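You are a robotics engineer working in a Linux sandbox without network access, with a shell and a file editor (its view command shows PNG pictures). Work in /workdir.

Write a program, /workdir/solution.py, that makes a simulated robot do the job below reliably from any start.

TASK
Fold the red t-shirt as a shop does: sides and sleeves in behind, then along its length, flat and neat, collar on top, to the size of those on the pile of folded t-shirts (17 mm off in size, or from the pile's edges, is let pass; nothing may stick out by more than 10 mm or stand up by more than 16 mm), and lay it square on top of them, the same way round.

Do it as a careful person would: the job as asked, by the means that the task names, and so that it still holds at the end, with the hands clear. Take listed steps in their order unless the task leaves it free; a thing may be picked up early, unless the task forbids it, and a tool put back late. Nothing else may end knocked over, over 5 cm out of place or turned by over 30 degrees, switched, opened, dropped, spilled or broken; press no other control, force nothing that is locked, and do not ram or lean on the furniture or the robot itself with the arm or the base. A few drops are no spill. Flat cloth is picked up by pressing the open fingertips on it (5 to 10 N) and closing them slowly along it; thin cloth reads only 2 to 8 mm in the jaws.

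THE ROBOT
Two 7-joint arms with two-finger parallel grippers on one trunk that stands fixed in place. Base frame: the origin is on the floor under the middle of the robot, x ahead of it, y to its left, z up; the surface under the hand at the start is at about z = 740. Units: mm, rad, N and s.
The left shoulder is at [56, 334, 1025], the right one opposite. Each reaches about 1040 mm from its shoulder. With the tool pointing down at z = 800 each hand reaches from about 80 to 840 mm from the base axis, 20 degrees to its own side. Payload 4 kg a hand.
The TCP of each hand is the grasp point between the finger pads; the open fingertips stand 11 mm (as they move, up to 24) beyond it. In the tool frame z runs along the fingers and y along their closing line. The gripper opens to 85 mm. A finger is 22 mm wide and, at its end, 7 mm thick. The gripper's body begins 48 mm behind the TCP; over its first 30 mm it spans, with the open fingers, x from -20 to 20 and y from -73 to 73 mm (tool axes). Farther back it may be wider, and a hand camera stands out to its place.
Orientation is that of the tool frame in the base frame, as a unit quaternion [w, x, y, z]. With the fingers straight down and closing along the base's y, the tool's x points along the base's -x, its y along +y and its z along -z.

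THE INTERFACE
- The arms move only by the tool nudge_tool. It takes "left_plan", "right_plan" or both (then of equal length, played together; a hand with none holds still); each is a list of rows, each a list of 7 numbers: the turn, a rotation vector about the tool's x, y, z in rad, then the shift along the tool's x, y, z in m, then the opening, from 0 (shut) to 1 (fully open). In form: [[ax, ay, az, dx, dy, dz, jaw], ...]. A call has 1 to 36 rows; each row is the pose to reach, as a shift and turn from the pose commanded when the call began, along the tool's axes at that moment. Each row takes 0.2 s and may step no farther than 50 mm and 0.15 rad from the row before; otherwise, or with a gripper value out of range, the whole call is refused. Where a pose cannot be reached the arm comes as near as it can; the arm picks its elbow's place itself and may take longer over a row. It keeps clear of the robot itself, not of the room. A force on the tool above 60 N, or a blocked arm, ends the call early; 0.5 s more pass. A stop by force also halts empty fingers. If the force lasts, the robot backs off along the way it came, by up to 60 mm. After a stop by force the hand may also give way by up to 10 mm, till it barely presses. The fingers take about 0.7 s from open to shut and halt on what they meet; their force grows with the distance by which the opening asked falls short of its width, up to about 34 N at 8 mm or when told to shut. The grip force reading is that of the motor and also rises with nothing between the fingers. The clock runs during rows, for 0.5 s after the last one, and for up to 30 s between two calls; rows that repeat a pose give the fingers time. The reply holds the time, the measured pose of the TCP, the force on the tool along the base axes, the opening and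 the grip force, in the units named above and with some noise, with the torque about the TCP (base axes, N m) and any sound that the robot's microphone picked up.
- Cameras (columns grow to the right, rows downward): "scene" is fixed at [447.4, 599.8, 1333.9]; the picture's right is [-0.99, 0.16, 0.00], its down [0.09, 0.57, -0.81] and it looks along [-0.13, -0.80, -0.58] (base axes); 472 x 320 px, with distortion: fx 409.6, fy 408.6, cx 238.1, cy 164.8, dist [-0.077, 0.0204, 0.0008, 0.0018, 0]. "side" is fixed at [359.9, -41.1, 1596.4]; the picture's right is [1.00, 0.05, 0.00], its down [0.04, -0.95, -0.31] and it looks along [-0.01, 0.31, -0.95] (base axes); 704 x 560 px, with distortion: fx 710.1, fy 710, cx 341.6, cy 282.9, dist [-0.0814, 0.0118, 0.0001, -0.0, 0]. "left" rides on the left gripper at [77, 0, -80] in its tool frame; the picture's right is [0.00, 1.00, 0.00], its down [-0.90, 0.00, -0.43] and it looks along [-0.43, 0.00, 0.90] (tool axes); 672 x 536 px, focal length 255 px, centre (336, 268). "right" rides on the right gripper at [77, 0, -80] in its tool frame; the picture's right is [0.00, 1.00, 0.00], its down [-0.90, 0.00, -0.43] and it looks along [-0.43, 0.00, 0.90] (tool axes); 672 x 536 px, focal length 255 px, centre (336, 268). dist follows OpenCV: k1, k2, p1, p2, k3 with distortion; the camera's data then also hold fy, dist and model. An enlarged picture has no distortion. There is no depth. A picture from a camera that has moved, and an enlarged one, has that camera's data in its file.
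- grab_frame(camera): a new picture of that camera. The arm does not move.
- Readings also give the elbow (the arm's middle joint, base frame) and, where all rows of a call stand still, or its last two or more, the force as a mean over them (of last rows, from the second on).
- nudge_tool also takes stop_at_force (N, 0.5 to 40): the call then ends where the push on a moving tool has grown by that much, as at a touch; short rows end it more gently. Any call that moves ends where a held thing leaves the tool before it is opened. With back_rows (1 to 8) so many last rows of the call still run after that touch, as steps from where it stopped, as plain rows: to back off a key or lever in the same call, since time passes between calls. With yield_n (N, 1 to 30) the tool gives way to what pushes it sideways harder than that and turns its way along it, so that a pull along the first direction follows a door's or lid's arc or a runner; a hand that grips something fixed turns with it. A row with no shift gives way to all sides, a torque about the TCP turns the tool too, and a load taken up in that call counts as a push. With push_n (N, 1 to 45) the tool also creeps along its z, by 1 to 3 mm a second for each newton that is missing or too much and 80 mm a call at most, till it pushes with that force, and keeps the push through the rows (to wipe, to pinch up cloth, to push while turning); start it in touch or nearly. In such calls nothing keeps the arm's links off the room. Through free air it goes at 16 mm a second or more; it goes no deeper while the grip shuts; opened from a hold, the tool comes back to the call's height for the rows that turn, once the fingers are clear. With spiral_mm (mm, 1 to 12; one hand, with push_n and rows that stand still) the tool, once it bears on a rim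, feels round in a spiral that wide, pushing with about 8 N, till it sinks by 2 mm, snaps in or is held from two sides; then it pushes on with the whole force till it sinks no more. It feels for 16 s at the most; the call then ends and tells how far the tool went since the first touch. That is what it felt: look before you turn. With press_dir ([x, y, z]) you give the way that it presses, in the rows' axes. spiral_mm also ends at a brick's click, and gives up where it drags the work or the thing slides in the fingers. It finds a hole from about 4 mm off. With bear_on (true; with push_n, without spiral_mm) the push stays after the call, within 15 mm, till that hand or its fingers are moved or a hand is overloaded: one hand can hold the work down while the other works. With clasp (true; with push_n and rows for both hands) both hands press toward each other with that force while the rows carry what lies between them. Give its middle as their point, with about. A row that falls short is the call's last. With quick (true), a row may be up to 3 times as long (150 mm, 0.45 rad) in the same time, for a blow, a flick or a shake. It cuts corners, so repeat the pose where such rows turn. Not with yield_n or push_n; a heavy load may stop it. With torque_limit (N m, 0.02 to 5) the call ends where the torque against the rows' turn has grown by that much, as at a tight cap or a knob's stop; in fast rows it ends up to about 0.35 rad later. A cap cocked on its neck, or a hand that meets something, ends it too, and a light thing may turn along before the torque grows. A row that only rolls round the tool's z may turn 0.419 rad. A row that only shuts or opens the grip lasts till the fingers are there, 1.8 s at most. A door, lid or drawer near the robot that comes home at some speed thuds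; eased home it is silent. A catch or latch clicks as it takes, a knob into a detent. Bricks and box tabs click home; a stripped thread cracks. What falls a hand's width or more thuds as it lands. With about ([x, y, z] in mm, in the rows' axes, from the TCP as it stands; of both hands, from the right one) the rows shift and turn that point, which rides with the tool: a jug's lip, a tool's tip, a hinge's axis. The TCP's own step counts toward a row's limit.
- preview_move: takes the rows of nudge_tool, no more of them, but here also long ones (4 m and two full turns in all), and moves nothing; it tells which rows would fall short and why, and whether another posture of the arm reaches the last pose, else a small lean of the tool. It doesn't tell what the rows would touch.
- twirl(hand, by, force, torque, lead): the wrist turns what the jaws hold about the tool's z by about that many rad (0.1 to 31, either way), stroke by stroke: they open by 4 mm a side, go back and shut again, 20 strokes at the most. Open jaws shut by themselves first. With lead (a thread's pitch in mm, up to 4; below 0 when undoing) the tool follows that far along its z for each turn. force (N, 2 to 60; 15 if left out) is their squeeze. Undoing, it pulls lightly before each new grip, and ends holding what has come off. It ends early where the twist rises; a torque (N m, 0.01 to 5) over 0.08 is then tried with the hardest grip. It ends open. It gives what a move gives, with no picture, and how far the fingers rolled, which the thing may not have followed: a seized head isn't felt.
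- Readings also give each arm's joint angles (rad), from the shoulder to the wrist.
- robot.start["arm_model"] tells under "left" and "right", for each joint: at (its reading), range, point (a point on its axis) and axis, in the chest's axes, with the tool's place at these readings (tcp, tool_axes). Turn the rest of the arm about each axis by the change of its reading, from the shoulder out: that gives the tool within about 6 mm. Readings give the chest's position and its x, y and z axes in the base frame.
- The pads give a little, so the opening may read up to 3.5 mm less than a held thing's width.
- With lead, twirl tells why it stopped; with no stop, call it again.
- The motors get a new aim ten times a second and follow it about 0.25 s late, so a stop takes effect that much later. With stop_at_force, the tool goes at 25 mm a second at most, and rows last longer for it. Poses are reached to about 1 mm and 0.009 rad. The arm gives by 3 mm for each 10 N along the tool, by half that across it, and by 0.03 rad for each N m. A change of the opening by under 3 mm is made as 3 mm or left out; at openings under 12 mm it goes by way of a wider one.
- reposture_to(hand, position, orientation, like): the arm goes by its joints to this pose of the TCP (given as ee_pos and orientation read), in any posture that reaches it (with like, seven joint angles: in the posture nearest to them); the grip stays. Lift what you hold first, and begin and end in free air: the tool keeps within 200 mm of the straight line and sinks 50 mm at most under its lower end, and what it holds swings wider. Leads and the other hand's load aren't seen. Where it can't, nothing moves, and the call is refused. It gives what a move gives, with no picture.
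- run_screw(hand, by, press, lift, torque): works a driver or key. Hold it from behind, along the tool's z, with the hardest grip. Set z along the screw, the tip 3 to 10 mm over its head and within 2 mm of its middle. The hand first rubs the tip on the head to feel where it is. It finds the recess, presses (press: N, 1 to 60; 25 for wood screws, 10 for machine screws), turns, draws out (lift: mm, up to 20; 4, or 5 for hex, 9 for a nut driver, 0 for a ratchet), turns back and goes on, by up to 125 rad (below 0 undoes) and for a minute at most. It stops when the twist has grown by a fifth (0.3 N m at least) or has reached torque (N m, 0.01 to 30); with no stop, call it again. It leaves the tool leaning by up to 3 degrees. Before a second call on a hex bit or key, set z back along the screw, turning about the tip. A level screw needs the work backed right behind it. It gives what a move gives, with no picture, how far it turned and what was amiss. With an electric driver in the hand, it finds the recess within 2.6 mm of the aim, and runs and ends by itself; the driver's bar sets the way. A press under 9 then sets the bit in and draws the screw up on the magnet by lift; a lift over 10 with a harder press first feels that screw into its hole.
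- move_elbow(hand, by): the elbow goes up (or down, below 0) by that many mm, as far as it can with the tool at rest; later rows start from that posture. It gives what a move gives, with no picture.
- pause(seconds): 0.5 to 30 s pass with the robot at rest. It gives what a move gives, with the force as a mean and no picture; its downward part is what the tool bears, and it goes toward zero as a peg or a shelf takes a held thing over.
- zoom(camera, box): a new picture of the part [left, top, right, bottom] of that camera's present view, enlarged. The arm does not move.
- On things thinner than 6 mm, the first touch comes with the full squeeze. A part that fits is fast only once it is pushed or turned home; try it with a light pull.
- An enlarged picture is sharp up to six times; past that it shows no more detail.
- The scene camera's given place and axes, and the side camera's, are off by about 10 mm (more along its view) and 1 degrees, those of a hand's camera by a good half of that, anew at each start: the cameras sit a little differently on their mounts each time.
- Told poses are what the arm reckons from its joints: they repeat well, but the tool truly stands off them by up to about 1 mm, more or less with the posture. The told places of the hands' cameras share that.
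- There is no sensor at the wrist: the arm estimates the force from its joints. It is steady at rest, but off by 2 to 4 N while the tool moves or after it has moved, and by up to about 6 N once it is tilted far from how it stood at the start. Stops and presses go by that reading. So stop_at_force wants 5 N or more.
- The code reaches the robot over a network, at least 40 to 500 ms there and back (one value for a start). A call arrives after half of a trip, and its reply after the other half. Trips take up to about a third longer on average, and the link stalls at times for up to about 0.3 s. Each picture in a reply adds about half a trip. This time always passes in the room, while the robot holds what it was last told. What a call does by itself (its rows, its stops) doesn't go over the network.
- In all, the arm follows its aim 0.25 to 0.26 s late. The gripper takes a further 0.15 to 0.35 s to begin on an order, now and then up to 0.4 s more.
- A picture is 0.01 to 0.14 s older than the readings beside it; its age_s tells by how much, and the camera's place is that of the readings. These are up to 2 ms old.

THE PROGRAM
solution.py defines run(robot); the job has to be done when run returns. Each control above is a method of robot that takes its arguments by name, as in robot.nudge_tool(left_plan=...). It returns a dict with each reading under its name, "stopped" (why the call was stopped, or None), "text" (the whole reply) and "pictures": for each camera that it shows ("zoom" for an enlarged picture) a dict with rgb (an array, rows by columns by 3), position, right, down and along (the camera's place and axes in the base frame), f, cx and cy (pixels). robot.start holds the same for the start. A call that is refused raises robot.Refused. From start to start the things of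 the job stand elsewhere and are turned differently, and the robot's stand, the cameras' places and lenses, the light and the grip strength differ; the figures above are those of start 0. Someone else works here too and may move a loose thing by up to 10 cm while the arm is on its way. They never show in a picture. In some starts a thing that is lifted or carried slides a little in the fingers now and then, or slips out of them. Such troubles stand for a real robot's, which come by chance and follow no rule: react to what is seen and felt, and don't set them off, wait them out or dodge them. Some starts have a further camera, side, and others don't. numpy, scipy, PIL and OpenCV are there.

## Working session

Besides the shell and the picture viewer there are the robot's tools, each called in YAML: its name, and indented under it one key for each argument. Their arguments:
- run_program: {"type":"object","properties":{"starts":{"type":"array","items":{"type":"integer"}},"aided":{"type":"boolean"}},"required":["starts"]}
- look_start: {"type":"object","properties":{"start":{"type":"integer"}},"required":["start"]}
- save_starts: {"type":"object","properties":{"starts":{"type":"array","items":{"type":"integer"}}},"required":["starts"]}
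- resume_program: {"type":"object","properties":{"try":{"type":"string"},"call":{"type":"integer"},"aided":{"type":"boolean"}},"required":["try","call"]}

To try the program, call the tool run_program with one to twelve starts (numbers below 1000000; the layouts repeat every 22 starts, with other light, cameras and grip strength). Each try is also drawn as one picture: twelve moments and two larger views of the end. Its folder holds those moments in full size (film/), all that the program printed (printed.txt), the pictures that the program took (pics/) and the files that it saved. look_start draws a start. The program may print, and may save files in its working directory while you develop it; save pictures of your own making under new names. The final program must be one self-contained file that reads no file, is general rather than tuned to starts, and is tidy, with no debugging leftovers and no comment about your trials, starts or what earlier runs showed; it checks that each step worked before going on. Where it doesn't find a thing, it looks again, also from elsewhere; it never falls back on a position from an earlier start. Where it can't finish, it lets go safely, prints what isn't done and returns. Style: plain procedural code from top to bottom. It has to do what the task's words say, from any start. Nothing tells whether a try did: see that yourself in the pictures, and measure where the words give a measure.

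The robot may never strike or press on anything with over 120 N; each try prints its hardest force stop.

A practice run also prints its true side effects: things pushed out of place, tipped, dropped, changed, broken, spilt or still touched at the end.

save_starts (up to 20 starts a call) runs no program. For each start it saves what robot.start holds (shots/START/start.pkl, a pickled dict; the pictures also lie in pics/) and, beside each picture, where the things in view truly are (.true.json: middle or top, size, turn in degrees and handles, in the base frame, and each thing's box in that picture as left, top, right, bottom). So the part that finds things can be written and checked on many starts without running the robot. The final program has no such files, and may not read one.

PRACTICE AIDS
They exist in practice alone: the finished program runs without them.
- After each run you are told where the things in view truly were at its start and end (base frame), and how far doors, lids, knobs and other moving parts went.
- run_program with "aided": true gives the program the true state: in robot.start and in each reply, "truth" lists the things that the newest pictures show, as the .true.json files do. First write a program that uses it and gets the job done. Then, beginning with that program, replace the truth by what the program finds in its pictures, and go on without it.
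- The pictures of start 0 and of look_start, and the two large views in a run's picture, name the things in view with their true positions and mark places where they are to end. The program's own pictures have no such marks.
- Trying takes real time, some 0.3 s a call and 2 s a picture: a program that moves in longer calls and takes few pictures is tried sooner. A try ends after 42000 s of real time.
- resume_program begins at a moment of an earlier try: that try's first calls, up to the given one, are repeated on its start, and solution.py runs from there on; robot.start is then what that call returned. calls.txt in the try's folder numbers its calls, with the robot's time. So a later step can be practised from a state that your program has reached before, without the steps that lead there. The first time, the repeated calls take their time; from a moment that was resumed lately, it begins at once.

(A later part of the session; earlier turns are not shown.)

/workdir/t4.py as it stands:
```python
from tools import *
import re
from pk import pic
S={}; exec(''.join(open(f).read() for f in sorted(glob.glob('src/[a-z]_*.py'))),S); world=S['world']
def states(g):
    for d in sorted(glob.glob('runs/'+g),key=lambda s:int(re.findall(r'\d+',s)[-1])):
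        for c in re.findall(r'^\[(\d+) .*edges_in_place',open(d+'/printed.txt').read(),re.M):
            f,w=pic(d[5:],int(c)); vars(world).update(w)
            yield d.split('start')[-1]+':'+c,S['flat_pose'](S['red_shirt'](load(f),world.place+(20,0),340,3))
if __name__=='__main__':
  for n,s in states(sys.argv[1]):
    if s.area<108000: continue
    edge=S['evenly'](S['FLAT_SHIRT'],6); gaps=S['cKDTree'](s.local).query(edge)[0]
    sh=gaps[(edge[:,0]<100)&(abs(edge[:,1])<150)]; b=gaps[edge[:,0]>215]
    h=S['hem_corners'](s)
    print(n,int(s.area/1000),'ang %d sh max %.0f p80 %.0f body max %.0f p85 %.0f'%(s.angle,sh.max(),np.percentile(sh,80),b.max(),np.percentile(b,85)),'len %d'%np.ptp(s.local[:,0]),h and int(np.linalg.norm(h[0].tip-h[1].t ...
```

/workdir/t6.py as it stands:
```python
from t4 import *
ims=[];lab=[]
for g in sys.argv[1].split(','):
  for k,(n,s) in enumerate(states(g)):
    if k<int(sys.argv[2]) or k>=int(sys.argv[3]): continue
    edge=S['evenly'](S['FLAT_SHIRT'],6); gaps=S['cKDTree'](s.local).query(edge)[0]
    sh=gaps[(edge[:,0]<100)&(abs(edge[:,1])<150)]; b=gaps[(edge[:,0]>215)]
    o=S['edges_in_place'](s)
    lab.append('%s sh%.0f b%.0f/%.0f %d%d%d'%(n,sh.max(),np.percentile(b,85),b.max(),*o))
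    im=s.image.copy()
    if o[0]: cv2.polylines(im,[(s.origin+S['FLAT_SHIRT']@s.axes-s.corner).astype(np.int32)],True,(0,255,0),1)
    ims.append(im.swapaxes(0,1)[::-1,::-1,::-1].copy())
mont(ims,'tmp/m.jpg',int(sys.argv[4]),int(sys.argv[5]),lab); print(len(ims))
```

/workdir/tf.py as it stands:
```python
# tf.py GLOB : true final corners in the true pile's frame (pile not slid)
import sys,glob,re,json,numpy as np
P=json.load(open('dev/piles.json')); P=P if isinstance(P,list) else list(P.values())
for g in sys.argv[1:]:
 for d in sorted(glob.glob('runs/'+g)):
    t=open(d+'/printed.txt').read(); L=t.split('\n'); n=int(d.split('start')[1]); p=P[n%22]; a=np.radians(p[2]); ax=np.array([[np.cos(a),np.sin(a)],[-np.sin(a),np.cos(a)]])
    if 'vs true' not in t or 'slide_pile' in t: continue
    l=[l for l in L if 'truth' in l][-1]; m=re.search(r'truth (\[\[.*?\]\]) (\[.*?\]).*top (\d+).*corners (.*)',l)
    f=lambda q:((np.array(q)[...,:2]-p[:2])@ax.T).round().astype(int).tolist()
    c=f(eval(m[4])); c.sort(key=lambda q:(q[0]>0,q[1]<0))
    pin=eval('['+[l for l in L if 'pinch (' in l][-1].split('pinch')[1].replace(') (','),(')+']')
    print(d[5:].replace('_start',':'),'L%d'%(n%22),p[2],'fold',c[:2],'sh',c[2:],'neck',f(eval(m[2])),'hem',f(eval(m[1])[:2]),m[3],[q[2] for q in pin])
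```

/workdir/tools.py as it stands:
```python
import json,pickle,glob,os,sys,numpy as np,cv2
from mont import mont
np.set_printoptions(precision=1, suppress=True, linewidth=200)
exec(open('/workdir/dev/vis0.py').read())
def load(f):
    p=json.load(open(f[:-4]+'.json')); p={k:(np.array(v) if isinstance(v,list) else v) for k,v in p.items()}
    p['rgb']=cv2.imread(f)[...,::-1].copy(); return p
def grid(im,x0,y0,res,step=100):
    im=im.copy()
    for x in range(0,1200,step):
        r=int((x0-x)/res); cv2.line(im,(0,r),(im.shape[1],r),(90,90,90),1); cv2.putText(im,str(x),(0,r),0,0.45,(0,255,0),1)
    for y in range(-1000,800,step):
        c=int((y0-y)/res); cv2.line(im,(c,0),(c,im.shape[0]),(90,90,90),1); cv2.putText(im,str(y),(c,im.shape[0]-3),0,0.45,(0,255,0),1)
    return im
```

run_program:
  starts: [100,111,118,124,136,137,352,104,107,112,113,117]
  aided: true

```text
start 100: the program ran to its end; ended at 557 s after 326 calls; force stops 0; side effects: none; picture: runs/043_start100/film.png
truly, at the start (base frame, mm): red t-shirt middle [518.0, -172.0, 762.0], its own corners (two of the hem, then the upper outer ends) [[467.0, -166.0, 745.0], [487.0, -162.0, 742.0], [540.0, -237.0, 741.0], [456.0, -75.0, 741.0]], the middle of its top edge [576.0, -141.0, 742.0], 23% lying open; folded teal t-shirt middle [465.0, -430.0, 771.0], turned -58.0 degrees; folded yellow t-shirt middle [470.0, -425.0, 750.0], turned -60.0 degrees
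truly, at the end (base frame, mm): red t-shirt middle [449.0, -447.0, 792.0], its own corners (two of the hem, then the upper outer ends) [[510.0, -355.0, 793.0], [564.0, -461.0, 786.0], [520.0, -493.0, 791.0], [464.0, -395.0, 793.0]], the middle of its top edge [523.0, -355.0, 789.0], 28% lying open; folded teal t-shirt middle [465.0, -430.0, 771.0], turned -58.0 degrees; folded yellow t-shirt middle [470.0, -425.0, 750.0], turned -60.0 degrees

start 111: the program ran to its end; ended at 481 s after 169 calls; force stops 0; side effects: none; picture: runs/043_start111/film.png
truly, at the start (base frame, mm): red t-shirt middle [601.0, -105.0, 762.0], its own corners (two of the hem, then the upper outer ends) [[549.0, -112.0, 745.0], [567.0, -103.0, 742.0], [639.0, -161.0, 741.0], [515.0, -28.0, 741.0]], the middle of its top edge [648.0, -60.0, 742.0], 23% lying open; folded teal t-shirt middle [638.0, -524.0, 771.0], turned -69.0 degrees; folded yellow t-shirt middle [646.0, -516.0, 750.0], turned -71.0 degrees
truly, at the end (base frame, mm): red t-shirt middle [529.0, -497.0, 776.0], its own corners (two of the hem, then the upper outer ends) [[585.0, -440.0, 768.0], [623.0, -551.0, 798.0], [582.0, -515.0, 789.0], [574.0, -496.0, 793.0]], the middle of its top edge [618.0, -420.0, 760.0], 28% lying open

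start 118: the program ran to its end; ended at 708 s after 335 calls; force stops 0; side effects: none; picture: runs/043_start118/film.png
truly, at the start (base frame, mm): red t-shirt middle [477.0, -17.0, 762.0], its own corners (two of the hem, then the upper outer ends) [[427.0, -3.0, 745.0], [448.0, -2.0, 742.0], [489.0, -85.0, 741.0], [430.0, 88.0, 741.0]], the middle of its top edge [539.0, 4.0, 742.0], 23% lying open; folded teal t-shirt middle [386.0, -342.0, 771.0], turned -73.0 degrees; folded yellow t-shirt middle [395.0, -331.0, 750.0], turned -76.0 degrees
truly, at the end (base frame, mm): red t-shirt middle [372.0, -348.0, 793.0], its own corners (two of the hem, then the upper outer ends) [[435.0, -276.0, 786.0], [471.0, -366.0, 785.0], [392.0, -297.0, 791.0], [416.0, -296.0, 790.0]], the middle of its top edge [490.0, -320.0, 783.0], 29% lying open; folded teal t-shirt middle [386.0, -342.0, 771.0], turned -73.0 degrees; folded yellow t-shirt middle [395.0, -331.0, 750.0], turned -76.0 degrees

start 124: the program ran to its end; ended at 476 s after 157 calls; force stops 0; side effects: none; picture: runs/043_start124/film.png
truly, at the start (base frame, mm): red t-shirt middle [494.0, -371.0, 762.0], its own corners (two of the hem, then the upper outer ends) [[443.0, -364.0, 745.0], [463.0, -360.0, 742.0], [515.0, -436.0, 741.0], [434.0, -273.0, 741.0]], the middle of its top edge [552.0, -342.0, 742.0], 23% lying open; folded teal t-shirt middle [497.0, -727.0, 771.0], turned -115.0 degrees; folded yellow t-shirt middle [506.0, -722.0, 750.0], turned -118.0 degrees
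truly, at the end (base frame, mm): red t-shirt middle [565.0, -188.0, 776.0], its own corners (two of the hem, then the upper outer ends) [[586.0, -193.0, 750.0], [535.0, -111.0, 741.0], [527.0, -210.0, 741.0], [543.0, -210.0, 801.0]], the middle of its top edge [639.0, -203.0, 759.0], 17% lying open

start 136: the program ran to its end; ended at 466 s after 190 calls; force stops 0; side effects: none; picture: runs/043_start136/film.png
truly, at the start (base frame, mm): red t-shirt middle [546.0, -129.0, 762.0], its own corners (two of the hem, then the upper outer ends) [[499.0, -152.0, 745.0], [514.0, -137.0, 742.0], [600.0, -171.0, 741.0], [440.0, -82.0, 741.0]], the middle of its top edge [577.0, -72.0, 742.0], 22% lying open; folded teal t-shirt middle [576.0, -537.0, 771.0], turned -63.0 degrees; folded yellow t-shirt middle [582.0, -533.0, 750.0], turned -65.0 degrees
truly, at the end (base frame, mm): red t-shirt middle [480.0, -528.0, 782.0], its own corners (two of the hem, then the upper outer ends) [[496.0, -457.0, 752.0], [594.0, -538.0, 788.0], [530.0, -558.0, 793.0], [464.0, -476.0, 783.0]], the middle of its top edge [552.0, -425.0, 763.0], 27% lying open

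start 137: the program ran to its end; ended at 612 s after 334 calls; force stops 0; side effects: none; picture: runs/043_start137/film.png
truly, at the start (base frame, mm): red t-shirt middle [610.0, 16.0, 762.0], its own corners (two of the hem, then the upper outer ends) [[560.0, 3.0, 745.0], [577.0, 14.0, 742.0], [655.0, -35.0, 741.0], [516.0, 84.0, 741.0]], the middle of its top edge [652.0, 66.0, 742.0], 23% lying open; folded teal t-shirt middle [540.0, -384.0, 771.0], turned -114.0 degrees; folded yellow t-shirt middle [549.0, -380.0, 750.0], turned -117.0 degrees
truly, at the end (base frame, mm): red t-shirt middle [527.0, -378.0, 793.0], its own corners (two of the hem, then the upper outer ends) [[624.0, -376.0, 785.0], [570.0, -466.0, 787.0], [536.0, -439.0, 794.0], [597.0, -353.0, 792.0]], the middle of its top edge [638.0, -425.0, 783.0], 30% lying open; folded teal t-shirt middle [540.0, -384.0, 771.0], turned -114.0 degrees; folded yellow t-shirt middle [549.0, -380.0, 750.0], turned -117.0 degrees

start 352: the program ran to its end; ended at 530 s after 273 calls; force stops 0; side effects: none; picture: runs/043_start352/film.png
truly, at the start (base frame, mm): red t-shirt middle [438.0, 69.0, 762.0], its own corners (two of the hem, then the upper outer ends) [[389.0, 51.0, 745.0], [405.0, 64.0, 742.0], [487.0, 21.0, 741.0], [338.0, 127.0, 741.0]], the middle of its top edge [475.0, 123.0, 742.0], 23% lying open; folded teal t-shirt middle [531.0, -301.0, 771.0], turned -65.0 degrees; folded yellow t-shirt middle [538.0, -295.0, 750.0], turned -68.0 degrees
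truly, at the end (base frame, mm): red t-shirt middle [519.0, -316.0, 793.0], its own corners (two of the hem, then the upper outer ends) [[579.0, -242.0, 789.0], [625.0, -317.0, 786.0], [555.0, -328.0, 791.0], [567.0, -320.0, 797.0]], the middle of its top edge [630.0, -284.0, 783.0], 28% lying open; folded teal t-shirt middle [531.0, -301.0, 771.0], turned -65.0 degrees; folded yellow t-shirt middle [538.0, -295.0, 750.0], turned -68.0 degrees

start 104: the program ran to its end; ended at 300 s after 91 calls; force stops 0; side effects: none; picture: runs/043_start104/film.png
truly, at the start (base frame, mm): red t-shirt middle [627.0, -117.0, 762.0], its own corners (two of the hem, then the upper outer ends) [[577.0, -129.0, 745.0], [594.0, -118.0, 742.0], [671.0, -169.0, 741.0], [534.0, -49.0, 741.0]], the middle of its top edge [670.0, -67.0, 742.0], 23% lying open; folded teal t-shirt middle [664.0, -405.0, 771.0], turned -92.0 degrees; folded yellow t-shirt middle [674.0, -403.0, 750.0], turned -94.0 degrees
truly, at the end (base frame, mm): red t-shirt middle [434.0, 104.0, 753.0], its own corners (two of the hem, then the upper outer ends) [[423.0, 20.0, 771.0], [608.0, -34.0, 758.0], [399.0, -86.0, 749.0], [407.0, 357.0, 747.0]], the middle of its top edge [473.0, 152.0, 761.0], 37% lying open

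start 107: the program ran to its end; ended at 535 s after 174 calls; force stops 0; side effects: none; picture: runs/043_start107/film.png
truly, at the start (base frame, mm): red t-shirt middle [548.0, -81.0, 762.0], its own corners (two of the hem, then the upper outer ends) [[498.0, -94.0, 745.0], [516.0, -83.0, 742.0], [593.0, -132.0, 741.0], [454.0, -14.0, 741.0]], the middle of its top edge [590.0, -30.0, 742.0], 23% lying open; folded teal t-shirt middle [566.0, -488.0, 771.0], turned -83.0 degrees; folded yellow t-shirt middle [578.0, -478.0, 750.0], turned -85.0 degrees
truly, at the end (base frame, mm): red t-shirt middle [587.0, -448.0, 795.0], its own corners (two of the hem, then the upper outer ends) [[664.0, -382.0, 771.0], [665.0, -538.0, 786.0], [592.0, -493.0, 793.0], [637.0, -426.0, 808.0]], the middle of its top edge [635.0, -411.0, 797.0], 25% lying open; folded teal t-shirt middle [566.0, -487.0, 771.0], turned -83.0 degrees

start 112: the program ran to its end; ended at 512 s after 294 calls; force stops 0; side effects: none; picture: runs/043_start112/film.png
truly, at the start (base frame, mm): red t-shirt middle [540.0, 145.0, 762.0], its own corners (two of the hem, then the upper outer ends) [[490.0, 130.0, 745.0], [507.0, 142.0, 742.0], [586.0, 95.0, 741.0], [443.0, 209.0, 741.0]], the middle of its top edge [580.0, 197.0, 742.0], 23% lying open; folded teal t-shirt middle [587.0, -322.0, 771.0], turned -92.0 degrees; folded yellow t-shirt middle [597.0, -321.0, 750.0], turned -95.0 degrees
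truly, at the end (base frame, mm): red t-shirt middle [571.0, -328.0, 793.0], its own corners (two of the hem, then the upper outer ends) [[669.0, -292.0, 787.0], [665.0, -377.0, 791.0], [594.0, -350.0, 790.0], [596.0, -315.0, 800.0]], the middle of its top edge [686.0, -336.0, 783.0], 27% lying open; folded teal t-shirt middle [587.0, -322.0, 771.0], turned -92.0 degrees; folded yellow t-shirt middle [597.0, -321.0, 750.0], turned -95.0 degrees

start 113: the program ran to its end; ended at 560 s after 272 calls; force stops 0; side effects: none; picture: runs/043_start113/film.png
truly, at the start (base frame, mm): red t-shirt middle [553.0, 156.0, 762.0], its own corners (two of the hem, then the upper outer ends) [[501.0, 147.0, 745.0], [520.0, 157.0, 742.0], [593.0, 101.0, 741.0], [464.0, 231.0, 741.0]], the middle of its top edge [599.0, 203.0, 742.0], 23% lying open; folded teal t-shirt middle [441.0, -292.0, 771.0], turned -108.0 degrees; folded yellow t-shirt middle [451.0, -291.0, 750.0], turned -110.0 degrees
truly, at the end (base frame, mm): red t-shirt middle [421.0, -293.0, 793.0], its own corners (two of the hem, then the upper outer ends) [[523.0, -284.0, 787.0], [490.0, -373.0, 786.0], [428.0, -327.0, 795.0], [443.0, -280.0, 791.0]], the middle of its top edge [529.0, -330.0, 783.0], 27% lying open; folded teal t-shirt middle [441.0, -292.0, 771.0], turned -107.0 degrees; folded yellow t-shirt middle [451.0, -291.0, 750.0], turned -110.0 degrees

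start 117: the program ran to its end; ended at 486 s after 268 calls; force stops 0; side effects: none; picture: runs/043_start117/film.png
truly, at the start (base frame, mm): red t-shirt middle [580.0, 66.0, 762.0], its own corners (two of the hem, then the upper outer ends) [[528.0, 61.0, 745.0], [547.0, 69.0, 742.0], [615.0, 8.0, 741.0], [498.0, 147.0, 741.0]], the middle of its top edge [630.0, 109.0, 742.0], 23% lying open; folded teal t-shirt middle [638.0, -275.0, 771.0], turned -114.0 degrees; folded yellow t-shirt middle [647.0, -270.0, 750.0], turned -117.0 degrees
truly, at the end (base frame, mm): red t-shirt middle [625.0, -273.0, 793.0], its own corners (two of the hem, then the upper outer ends) [[723.0, -271.0, 787.0], [675.0, -358.0, 783.0], [632.0, -350.0, 797.0], [666.0, -260.0, 790.0]], the middle of its top edge [732.0, -315.0, 783.0], 29% lying open; folded teal t-shirt middle [638.0, -275.0, 771.0], turned -114.0 degrees; folded yellow t-shirt middle [647.0, -270.0, 750.0], turned -117.0 degrees
```

```bash
cd /workdir; python3 sm.py '043*' | cut -c1-620; python3 tf.py '043*'; python3 so.py '043*'
```

```text
100: L12 v0 D22 H34 first49[59,78] strip59 168/168/171 P69[216,180]^779 P82[236,206]^812 w[171,189,201] vs[-131,-105][107,103]2 <relief 23702 18 28> <Not right yet: SETTLE it doesn't lie square on the pile> <no corner of the shirt lies within reach> <Not right yet: the shirt doesn't come to lie flat>
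104: L16 v0 D18 D30 T42 D48 T60 H66 D73 T85 <RuntimeError: dev cut>
107: L19 v0 D20 H33 first48[84,79] strip58 170/168/171 P70[224,179]^778 P84[231,199]^813 w[174,191,195] vs[-122,-107][109,92]-1 <relief 23003 20 30> <Not right yet: SETTLE it doesn't lie square on the pile> <fetch> <the cloth slipped out> <fetch> <the cloth slipped out> <fetch> <the cloth slipped out> <fetch> <the cloth slipped out> <RuntimeError: dev cut>
111: L1 v0 D18 H30 first45[79,83] strip55 176/174/169 P65[217,184]^785 P79[237,206]^814 w[173,196,201] vs[-131,-98][106,107]1 <relief 25825 22 32> <Not right yet: SETTLE it measures [237. 206.] mm,the pile [2> <fetch> <the cloth slipped out> <fetch> <the cloth slipped out> <fetch> <the cloth slipped out> <fetch> <the cloth slipped out> <RuntimeError: dev cut>
112: L2 v0 D18 H30 first45[86,85] strip55 163/164/170 P65[215,176]^781 P78[233,186]^813 w[164,178,185] vs[-121,-100][111,86]-0 <relief 20601 16 26> <Not right yet: SETTLE None> <no corner of the shirt lies within reach> <Not right yet: the shirt doesn't come to lie flat>
113: L3 v0 D20 H32 first47[82,93] strip57 169/169/171 P67[220,176]^781 P80[235,187]^812 w[168,184,183] vs[-125,-101][107,85]-1 <relief 16614 18 28> <Not right yet: SETTLE None> <no corner of the shirt lies within reach> <Not right yet: the shirt doesn't come to lie flat>
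117: L7 v0 D20 H32 first47[88,95] strip57 171/168/170 P67[219,176]^782 P80[237,201]^810 w[173,190,199] vs[-123,-100][115,100]0 <relief 25544 20 28> <Not right yet: SETTLE None> <no corner of the shirt lies within reach> <Not right yet: the shirt doesn't come to lie flat>
118: L8 v0 D18 H30 s39 first52[87,79] strip62 172/168/160 P72[218,178]^780 P87[241,196]^811 w[171,190,186] vs[-125,-100][117,95]0 <relief 24313 16 28> <Not right yet: SETTLE None> <no corner of the shirt lies within reach> <Not right yet: the shirt doesn't come to lie flat>
124: L14 v0 D22 H35 first50[84,81] strip60 167/166/167 P66[248,178]^789 <Not right yet: the hem isn't folded up to the pile's size> D76 !meet <an arm fell short> D97 D109 T123 T130 D136 !meet <FORCE [-7,14,-12] [9,-14,11]> !meet <FORCE [-7,14,-12] [9,-14,11]> !meet <FORCE [-7,14,-12] [9,-14,11]> <an arm fell short> <FORCE [-7,14,-13] [9,-12,12]> <FORCE [-5,16,-10] [8,-16,10]> <RuntimeError: dev cut>
136: L4 v0 D20 <pinch failed {'left': [631,-132,0,-61,0,0,0]}> <the cloth wasn't caught> D36 H49 first64[78,86] strip74 162/162/166 P86[216,172]^780 P100[240,196]^815 w[163,187,194] vs[-128,-104][104,92]-4 <relief 24302 20 28> <Not right yet: SETTLE None> <fetch> <the cloth slipped out> <fetch> <the cloth slipped out> <fetch> <the cloth slipped out> <fetch> <the cloth slipped out> <RuntimeError: dev cut>
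137: L5 v0 D20 H32 s41 first54[81,82] strip64 175/174/167 P74[219,183]^784 P88[243,206]^810 w[175,196,198] vs[-126,-105][116,102]0 <relief 16914 22 28> <Not right yet: SETTLE it measures [243. 207.] mm,the pile [2> <no corner of the shirt lies within reach> <Not right yet: the shirt doesn't come to lie flat>
352: L0 v0 D20 H33 first48[101,97] strip58 168/163/157 P68[220,172]^783 P83[234,198]^814 w[169,191,198] vs[-125,-108][108,90]0 <relief 23685 20 30> <Not right yet: SETTLE it doesn't lie square on the pile> <no corner of the shirt lies within reach> <Not right yet: the shirt doesn't come to lie flat>
043:100 L12 32.0 fold [[-126, 69], [-116, -87]] sh [[77, 103], [82, -94]] neck [89, 33] hem [[78, 40], [68, -79]] 812 [6.5, 5.9]
043:107 L19 7.0 fold [[-66, 118], [-57, -59]] sh [[138, 104], [84, -69]] neck [78, 68] hem [[110, 93], [92, -62]] 838 [8.1]
043:111 L1 21.0 fold [[-202, 120], [-162, -27]] sh [[1, 176], [25, -2]] neck [19, 104] hem [[-19, 97], [-24, -20]] 815 [8.9]
043:112 L2 -2.0 fold [[-116, 74], [-115, -84]] sh [[92, 78], [96, -89]] neck [99, -11] hem [[81, 33], [80, -52]] 813 [6.0, 6.5]
043:113 L3 -18.0 fold [[-114, 79], [-120, -84]] sh [[85, 80], [88, -97]] neck [95, -9] hem [[76, 33], [72, -62]] 812 [5.8, 5.8]
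043:117 L7 -24.0 fold [[-118, 76], [-109, -82]] sh [[87, 99], [95, -98]] neck [102, 2] hem [[76, 38], [68, -61]] 810 [6.8, 5.6]
043:118 L8 17.0 fold [[-119, 76], [-112, -85]] sh [[82, 86], [99, -96]] neck [106, -9] hem [[66, 49], [74, -48]] 811 [7.6, 6.8]
043:136 L4 27.0 fold [[-193, 70], [-71, 165]] sh [[-111, -55], [63, 72]] neck [29, 111] hem [[-35, 108], [16, -9]] 829 [9.1]
043:137 L5 -24.0 fold [[-118, 76], [-116, -80]] sh [[94, 101], [101, -80]] neck [106, 2] hem [[73, 41], [61, -63]] 810 [6.8, 5.1]
043:352 L0 25.0 fold [[-123, 70], [-118, -87]] sh [[74, 91], [93, -106]] neck [97, -26] hem [[68, 33], [78, -54]] 814 [7.0, 6.7]
```

View /workdir/tmp/m.jpg

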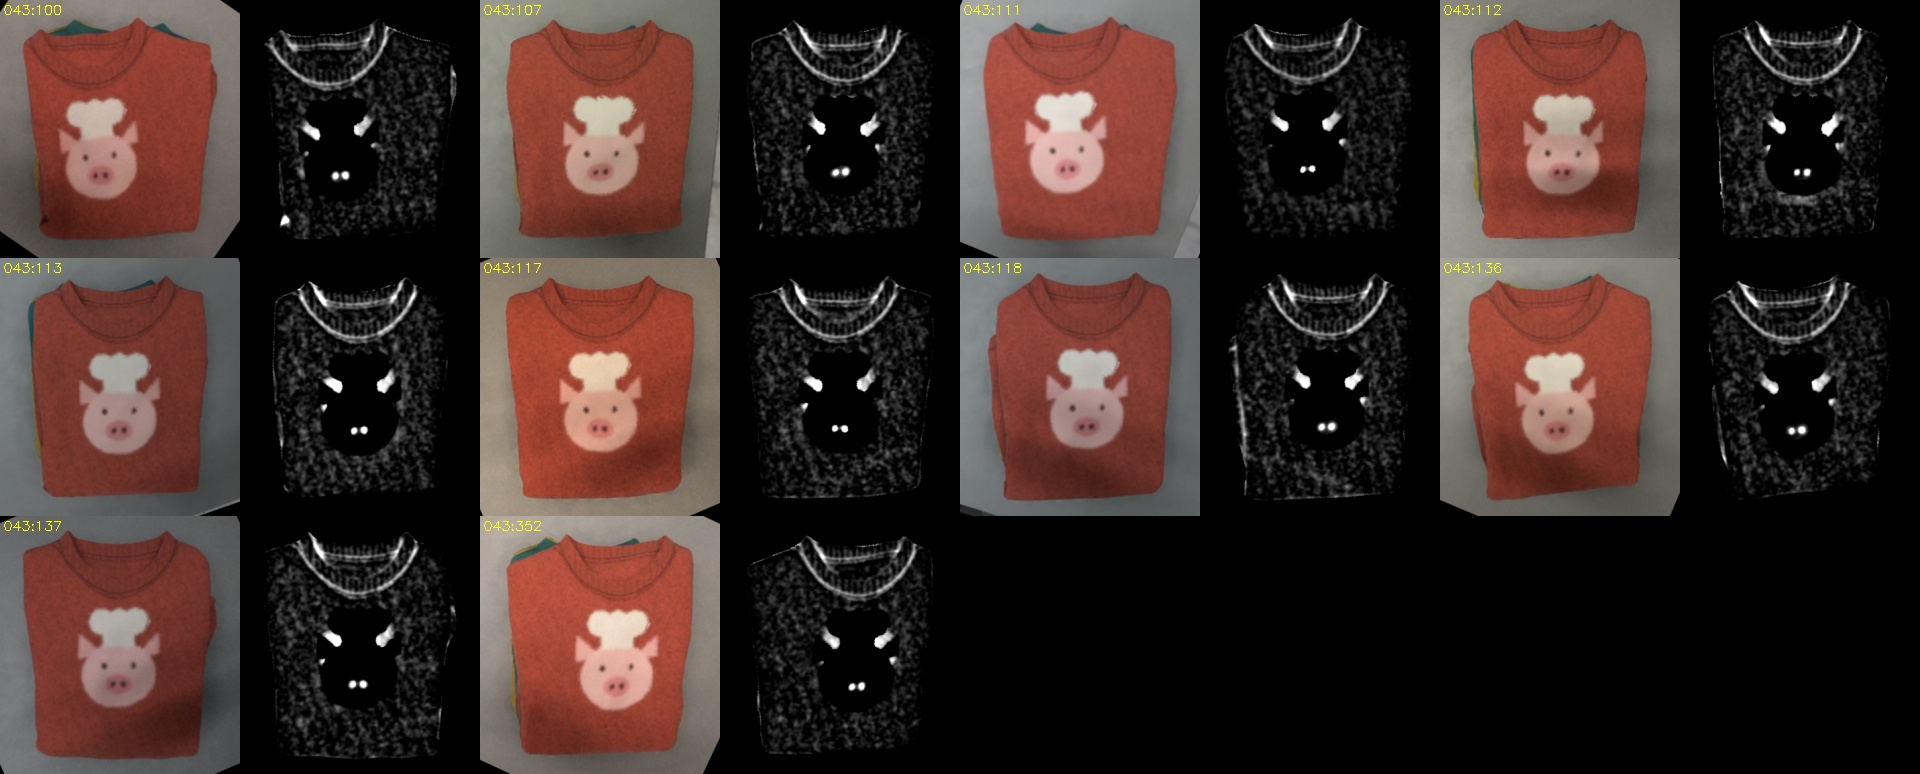

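```bash
cd /workdir && grep -A12 "SETTLE" runs/043_start107/printed.txt | cut -c1-260; sed -n '95,112p' runs/043_start107/calls.txt | cut -c1-200; echo; grep -B1 -A6 "fold_length" runs/043_start124/printed.txt | cut -c1-300;  grep  "NOTE" runs/043_start124/printed.txt | cut -c1-520 | head -3; cat tr.py | head -30
```

```text
Not right yet: SETTLE it doesn't lie square on the pile
[92 332s r1897]   truth [[634, -448, 786], [645, -570, 783], [566, -528, 798], [587, -451, 792]] [664.0, -487.0, 783.0] open 0.3 top 813.0 corners [[445, -420], [472, -591], [663, -584], [642, -392]]
[94 335s r1899]   truth [[634, -448, 786], [645, -570, 783], [566, -528, 798], [587, -451, 792]] [664.0, -487.0, 783.0] open 0.3 top 813.0 corners [[445, -420], [472, -591], [663, -584], [642, -392]]
[96 338s r1901]   truth [[634, -448, 786], [645, -570, 783], [566, -528, 798], [587, -451, 792]] [664.0, -487.0, 783.0] open 0.3 top 813.0 corners [[445, -420], [472, -591], [663, -584], [642, -392]]
[98 343s r1903]   truth [[634, -448, 786], [645, -570, 783], [566, -528, 798], [587, -451, 792]] [664.0, -487.0, 783.0] open 0.3 top 813.0 corners [[445, -420], [472, -591], [663, -584], [642, -392]]
[98 343s r1903] fetch
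[100 352s r1962]   pinch ('r', [602.0, -424.0], 8.7, 9.3)
Taking hold anew: the cloth slipped out
[111 380s r2006]   truth [[636, -416, 787], [653, -557, 784], [572, -520, 797], [588, -431, 792]] [666.0, -456.0, 785.0] open 0.3 top 819.0 corners [[444, -416], [479, -587], [675, -553], [639, -364]]
[113 384s r2008]   truth [[636, -416, 787], [653, -557, 784], [572, -520, 797], [588, -431, 792]] [666.0, -456.0, 785.0] open 0.3 top 819.0 corners [[444, -416], [479, -587], [675, -553], [639, -364]]
[115 387s r2010]   truth [[636, -416, 787], [653, -557, 784], [572, -520, 797], [588, -431, 792]] [666.0, -456.0, 785.0] open 0.3 top 819.0 corners [[444, -416], [479, -587], [675, -553], [639, -364]]
[117 390s r2012]   truth [[636, -416, 787], [653, -557, 784], [572, -520, 797], [588, -431, 792]] [666.0, -456.0, 785.0] open 0.3 top 819.0 corners [[444, -416], [479, -587], [675, -553], [639, -364]]
[117 390s r2012] fetch
95 338.3 s nudge_tool
96 338.8 s zoom
97 342.8 s nudge_tool
98 343.3 s zoom
99 346.9 s nudge_tool
100 352.5 s nudge_tool
101 360.2 s nudge_tool
102 361.9 s nudge_tool
103 363.4 s nudge_tool
104 366.2 s nudge_tool
105 370.7 s nudge_tool
106 372.0 s nudge_tool
107 373.4 s nudge_tool
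108 374.8 s nudge_tool
109 376.3 s nudge_tool
110 380.4 s nudge_tool
111 381.0 s zoom
112 383.7 s nudge_tool

[60 200s r1098] sides [[83.0, 84.0, 81.0, 82.0, 83.0, 84.0, 85.0, 85.0, 83.0], [84.0, 84.0, 84.0, 83.0, 83.0, 84.0, 85.0, 86.0, 84.0]] [168.0, 167.0, 165.0, 165.0, 166.0, 168.0, 170.0, 171.0, 167.0]
[60 200s r1098] fold_length
[62 213s r1203]   pinch ('l', [616.0, -370.0], 6.4, 4.2) ('r', [483.0, -379.0], 4.5, 11.3)
[66 222s r1310]   truth [[523, 98, 743], [459, 57, 742], [517, -41, 764], [541, -55, 749]] [502.0, 32.0, 742.0] open 0.2 top 789.0 corners [[429, 40], [452, -154], [611, -123], [562, 98]]
[66 222s r1310]   find_packet [510.0, -25.4] 98.7 [248.0, 178.6] w [178, 172, 159]
Not right yet: the hem isn't folded up to the pile's size
[76 238s r1320]   truth [[523, 98, 743], [459, 57, 742], [517, -41, 764], [541, -55, 749]] [502.0, 32.0, 742.0] open 0.2 top 789.0 corners [[429, 40], [452, -154], [611, -123], [562, 98]]
[76 238s r1320]   edges_in_place False False False area 36941.0 print 0.0 [158.7, -50.1] 10.7 [-1000, -1000]
--
  File "solution.py", line 1158, in fold_and_stack
    lay_on_pile(fold_length(fold_sides(spread_out())))
                                       ~~~~~~~~~~^^
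  File "solution.py", line 907, in spread_out
    step = next_step(shirt, done)
  File "solution.py", line 1246, in next_step
    if r and len(done)>8: raise RuntimeError('dev cut')
                          ^^^^^^^^^^^^^^^^^^^^^^^^^^^^^
[80 247s r1454]   NOTE ['left hand out of reach, approached as far as the arm can: row 18 (row 18: the arm would meet the other arm; short by 16.0 mm and 0.052 rad)'] [496.3, -373.2, 1217.6] [399.6, -379.8, 1024.1] [1.0, 0.8, -0.1, 0.4, 0.1, 1.1, -1.1] [0.4, 0.1, 0.6, 1.8, -0.1, 1.2, 0.2]
[83 255s r1493]   NOTE ['left hand out of reach, approached as far as the arm can: row 1 (row 1: the arm would meet the other arm; short by 23.0 mm and 0.07 rad)'] [496.3, -373.2, 1217.5] [399.6, -379.7, 1024.0] [1.0, 0.8, -0.1, 0.4, 0.1, 1.1, -1.1] [0.4, 0.1, 0.6, 1.8, -0.1, 1.2, 0.2]
[86 258s r1521]   NOTE ['left hand out of reach, approached as far as the arm can: row 1 (row 1: the arm would meet the other arm; short by 23.0 mm and 0.07 rad)'] [496.3, -373.2, 1217.5] [399.6, -379.7, 1024.0] [1.0, 0.8, -0.1, 0.4, 0.1, 1.1, -1.1] [0.4, 0.1, 0.6, 1.8, -0.1, 1.2, 0.2]
# tr.py GLOB : true corners round the side folds
import sys,glob,re,numpy as np
for g in sys.argv[1:]:
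 for d in sorted(glob.glob('runs/'+g)):
    L=open(d+'/printed.txt').read().split('\n')
    i=[k for k,l in enumerate(L) if '] first' in l]
    if not i: continue
    i=i[-1]; j=max(k for k in range(i) if 'edges_in' in L[k])
    o=[]
    for l in L[j-1:i+4]:
        if 'truth' in l: m=re.search(r'truth (\[\[.*?\]\]) (\[.*?\])',l); c=eval(m[1]); n=eval(m[2]); c=sorted(c[:2]); o.append('hem%s%s neck%s'%(c[0][:2],c[1][:2],[int(x) for x in n[:2]]))
        elif 'pinch' in l: o.append('| pin'+re.sub(r"\.0\b|'",'',l.split('pinch')[1])+' |')
        elif 'first' in l: o.append(l.split('] ',1)[1])
    print(d[5:].replace('_start',':'),' '.join(o).replace(', ',','))
```

View /workdir/runs/043_start107/film.png

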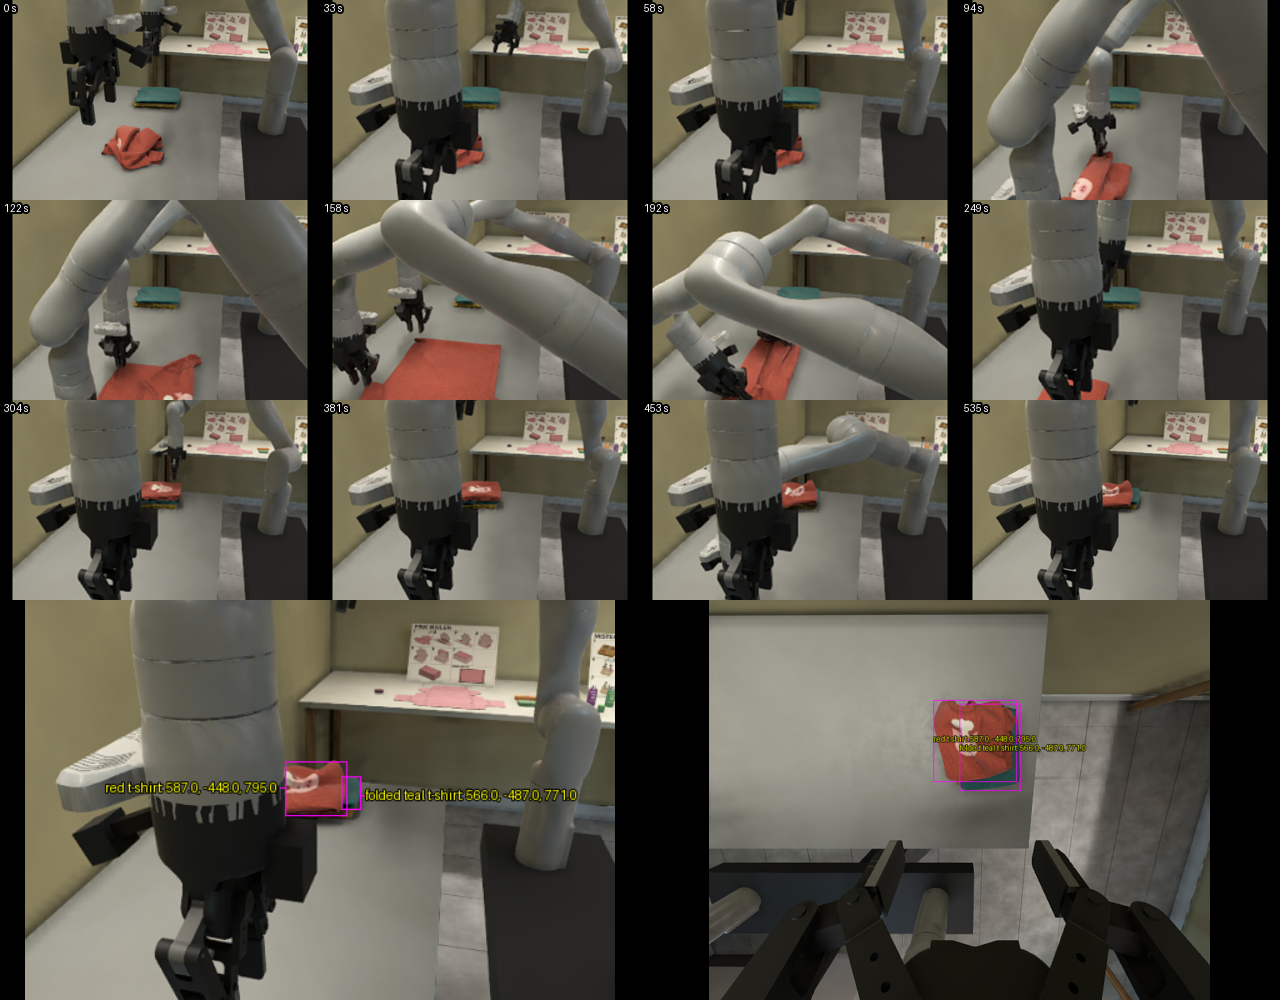

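```bash
cd /workdir && python3 tr.py '043*' | cut -c1-330; cat pk.py | head -20; python3 pk.py 5 380 043_start124:60 043_start124:66 043_start100:43 043_start100:49 043_start352:48 2>&1 | tail -3; cp tmp/m.jpg tmp/m1.jpg; python3 t6.py 043_start104 0 20 6 320
```

```text
043:100 hem[388,-139][704,-105] neck[511,291] | pin (l,[698,198],3.2,8.5) (r,[694,-89],2.4,2.1) | hem[399,-138][578,-126] neck[515,293] first [59.4,78.7] | pin (l,[346,168],4.1,10.4) (r,[407,-116],2.4,2.6) | hem[506,-128][562,-134] neck[509,291]
043:107 hem[387,-122][702,-88] neck[519,301] | pin (l,[712,199],3.2,4.1) (r,[685,-77],3.9,6.2) | hem[399,-121][581,-96] neck[525,301] first [84.2,79.9] | pin (l,[337,176],2.3,9.8) (r,[406,-105],2.3,8.4) | hem[500,-121][564,-101] neck[515,299]
043:111 hem[442,-112][762,-95] neck[567,298] | pin (l,[770,206],3.5,4.7) (r,[747,-83],2.7,2.6) | hem[457,-115][632,-114] neck[576,299] first [79.7,83.3] | pin (l,[390,167],2.7,8.3) (r,[463,-100],2.4,2.5) | hem[563,-110][621,-119] neck[574,297]
043:112 hem[392,-130][705,-102] neck[515,301] | pin (l,[717,210],2.4,7.3) (r,[699,-86],2,3) | hem[401,-130][586,-118] neck[522,302] first [86.1,85.9] | pin (l,[342,178],4.8,8) (r,[411,-108],4.4,3) | hem[525,-124][584,-119] neck[513,300]
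043:113 hem[388,-135][705,-92] neck[508,300] | pin (l,[706,214],2.5,4.8) (r,[694,-74],2.2,6.1) | hem[401,-136][584,-113] neck[516,299] first [82.9,93.6] | pin (l,[333,169],2.9,10.2) (r,[410,-115],3.2,8.1) | hem[534,-122][575,-115] neck[509,299]
043:117 hem[444,-117][758,-82] neck[566,315] | pin (l,[770,221],2.4,3.8) (r,[752,-71],2.4,5.3) | hem[455,-121][638,-101] neck[571,314] first [88.0,95.2] | pin (l,[405,184],3.6,9) (r,[463,-103],2.4,5.6) | hem[597,-102][627,-105] neck[564,311]
043:118 hem[388,-108][694,-88] neck[514,320] | pin (l,[702,214],3.6,7.5) (r,[681,-73],2.9,3.5) | hem[405,-112][573,-98] neck[520,318] first [87.4,79.5] | pin (l,[311,184],2.3,9) (r,[412,-95],2.3,7.6) | hem[540,-101][564,-100] neck[513,316]
043:124 hem[393,-385][709,-355] neck[514,42] | pin (l,[712,-49],3.1,3.6) (r,[700,-335],2.8,7) | hem[410,-386][579,-369] neck[518,39] first [84.1,81.1] | pin (l,[332,-94],3.6,4.3) (r,[416,-373],3.1,8.2) | hem[520,-378][565,-370] neck[506,39]
043:136 hem[391,-146][703,-112] neck[507,288] | pin (l,[702,195],3.2,6.8) (r,[694,-96],2.5,3.3) | hem[406,-148][580,-127] neck[517,288] first [78.8,86.5] | pin (l,[338,155],4.4,9.7) (r,[411,-129],2.5,6.2) | hem[524,-139][565,-131] neck[508,284]
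043:137 hem[418,-121][719,-89] neck[516,314] | pin (l,[701,220],3.2,9) (r,[704,-70],3.5,5.5) | hem[426,-122][591,-103] neck[523,315] first [81.9,82.7] | pin (l,[358,179],2.7,10.9) (r,[427,-103],2.7,4.7) | hem[557,-102][581,-106] neck[519,311]
043:352 hem[395,-118][706,-95] neck[495,308] | pin (l,[706,218],3,7.5) (r,[698,-77],2.2,5.6) | hem[404,-123][589,-105] neck[498,305] first [101.4,97.0] | pin (l,[329,169],4.1,7.8) (r,[411,-109],3.3,4.1) | hem[556,-102][580,-111] neck[495,299]
from tools import *
import re
def pic(run,call):
    d='runs/'+run; W=pickle.load(open(d+'/world.pkl','rb')); fs=sorted(glob.glob(d+'/pics/*zoom.png'),key=lambda s:int(re.findall(r'\d+',s)[-1]))
    fs=fs[-len(W):]
    return dict(zip(sorted(W),fs))[call],W[call]
if __name__=='__main__':
    mont([pic(a.split(':')[0],int(a.split(':')[1]))[0] for a in sys.argv[3:]],'tmp/m.jpg',int(sys.argv[1]),int(sys.argv[2]),sys.argv[3:])
9
```

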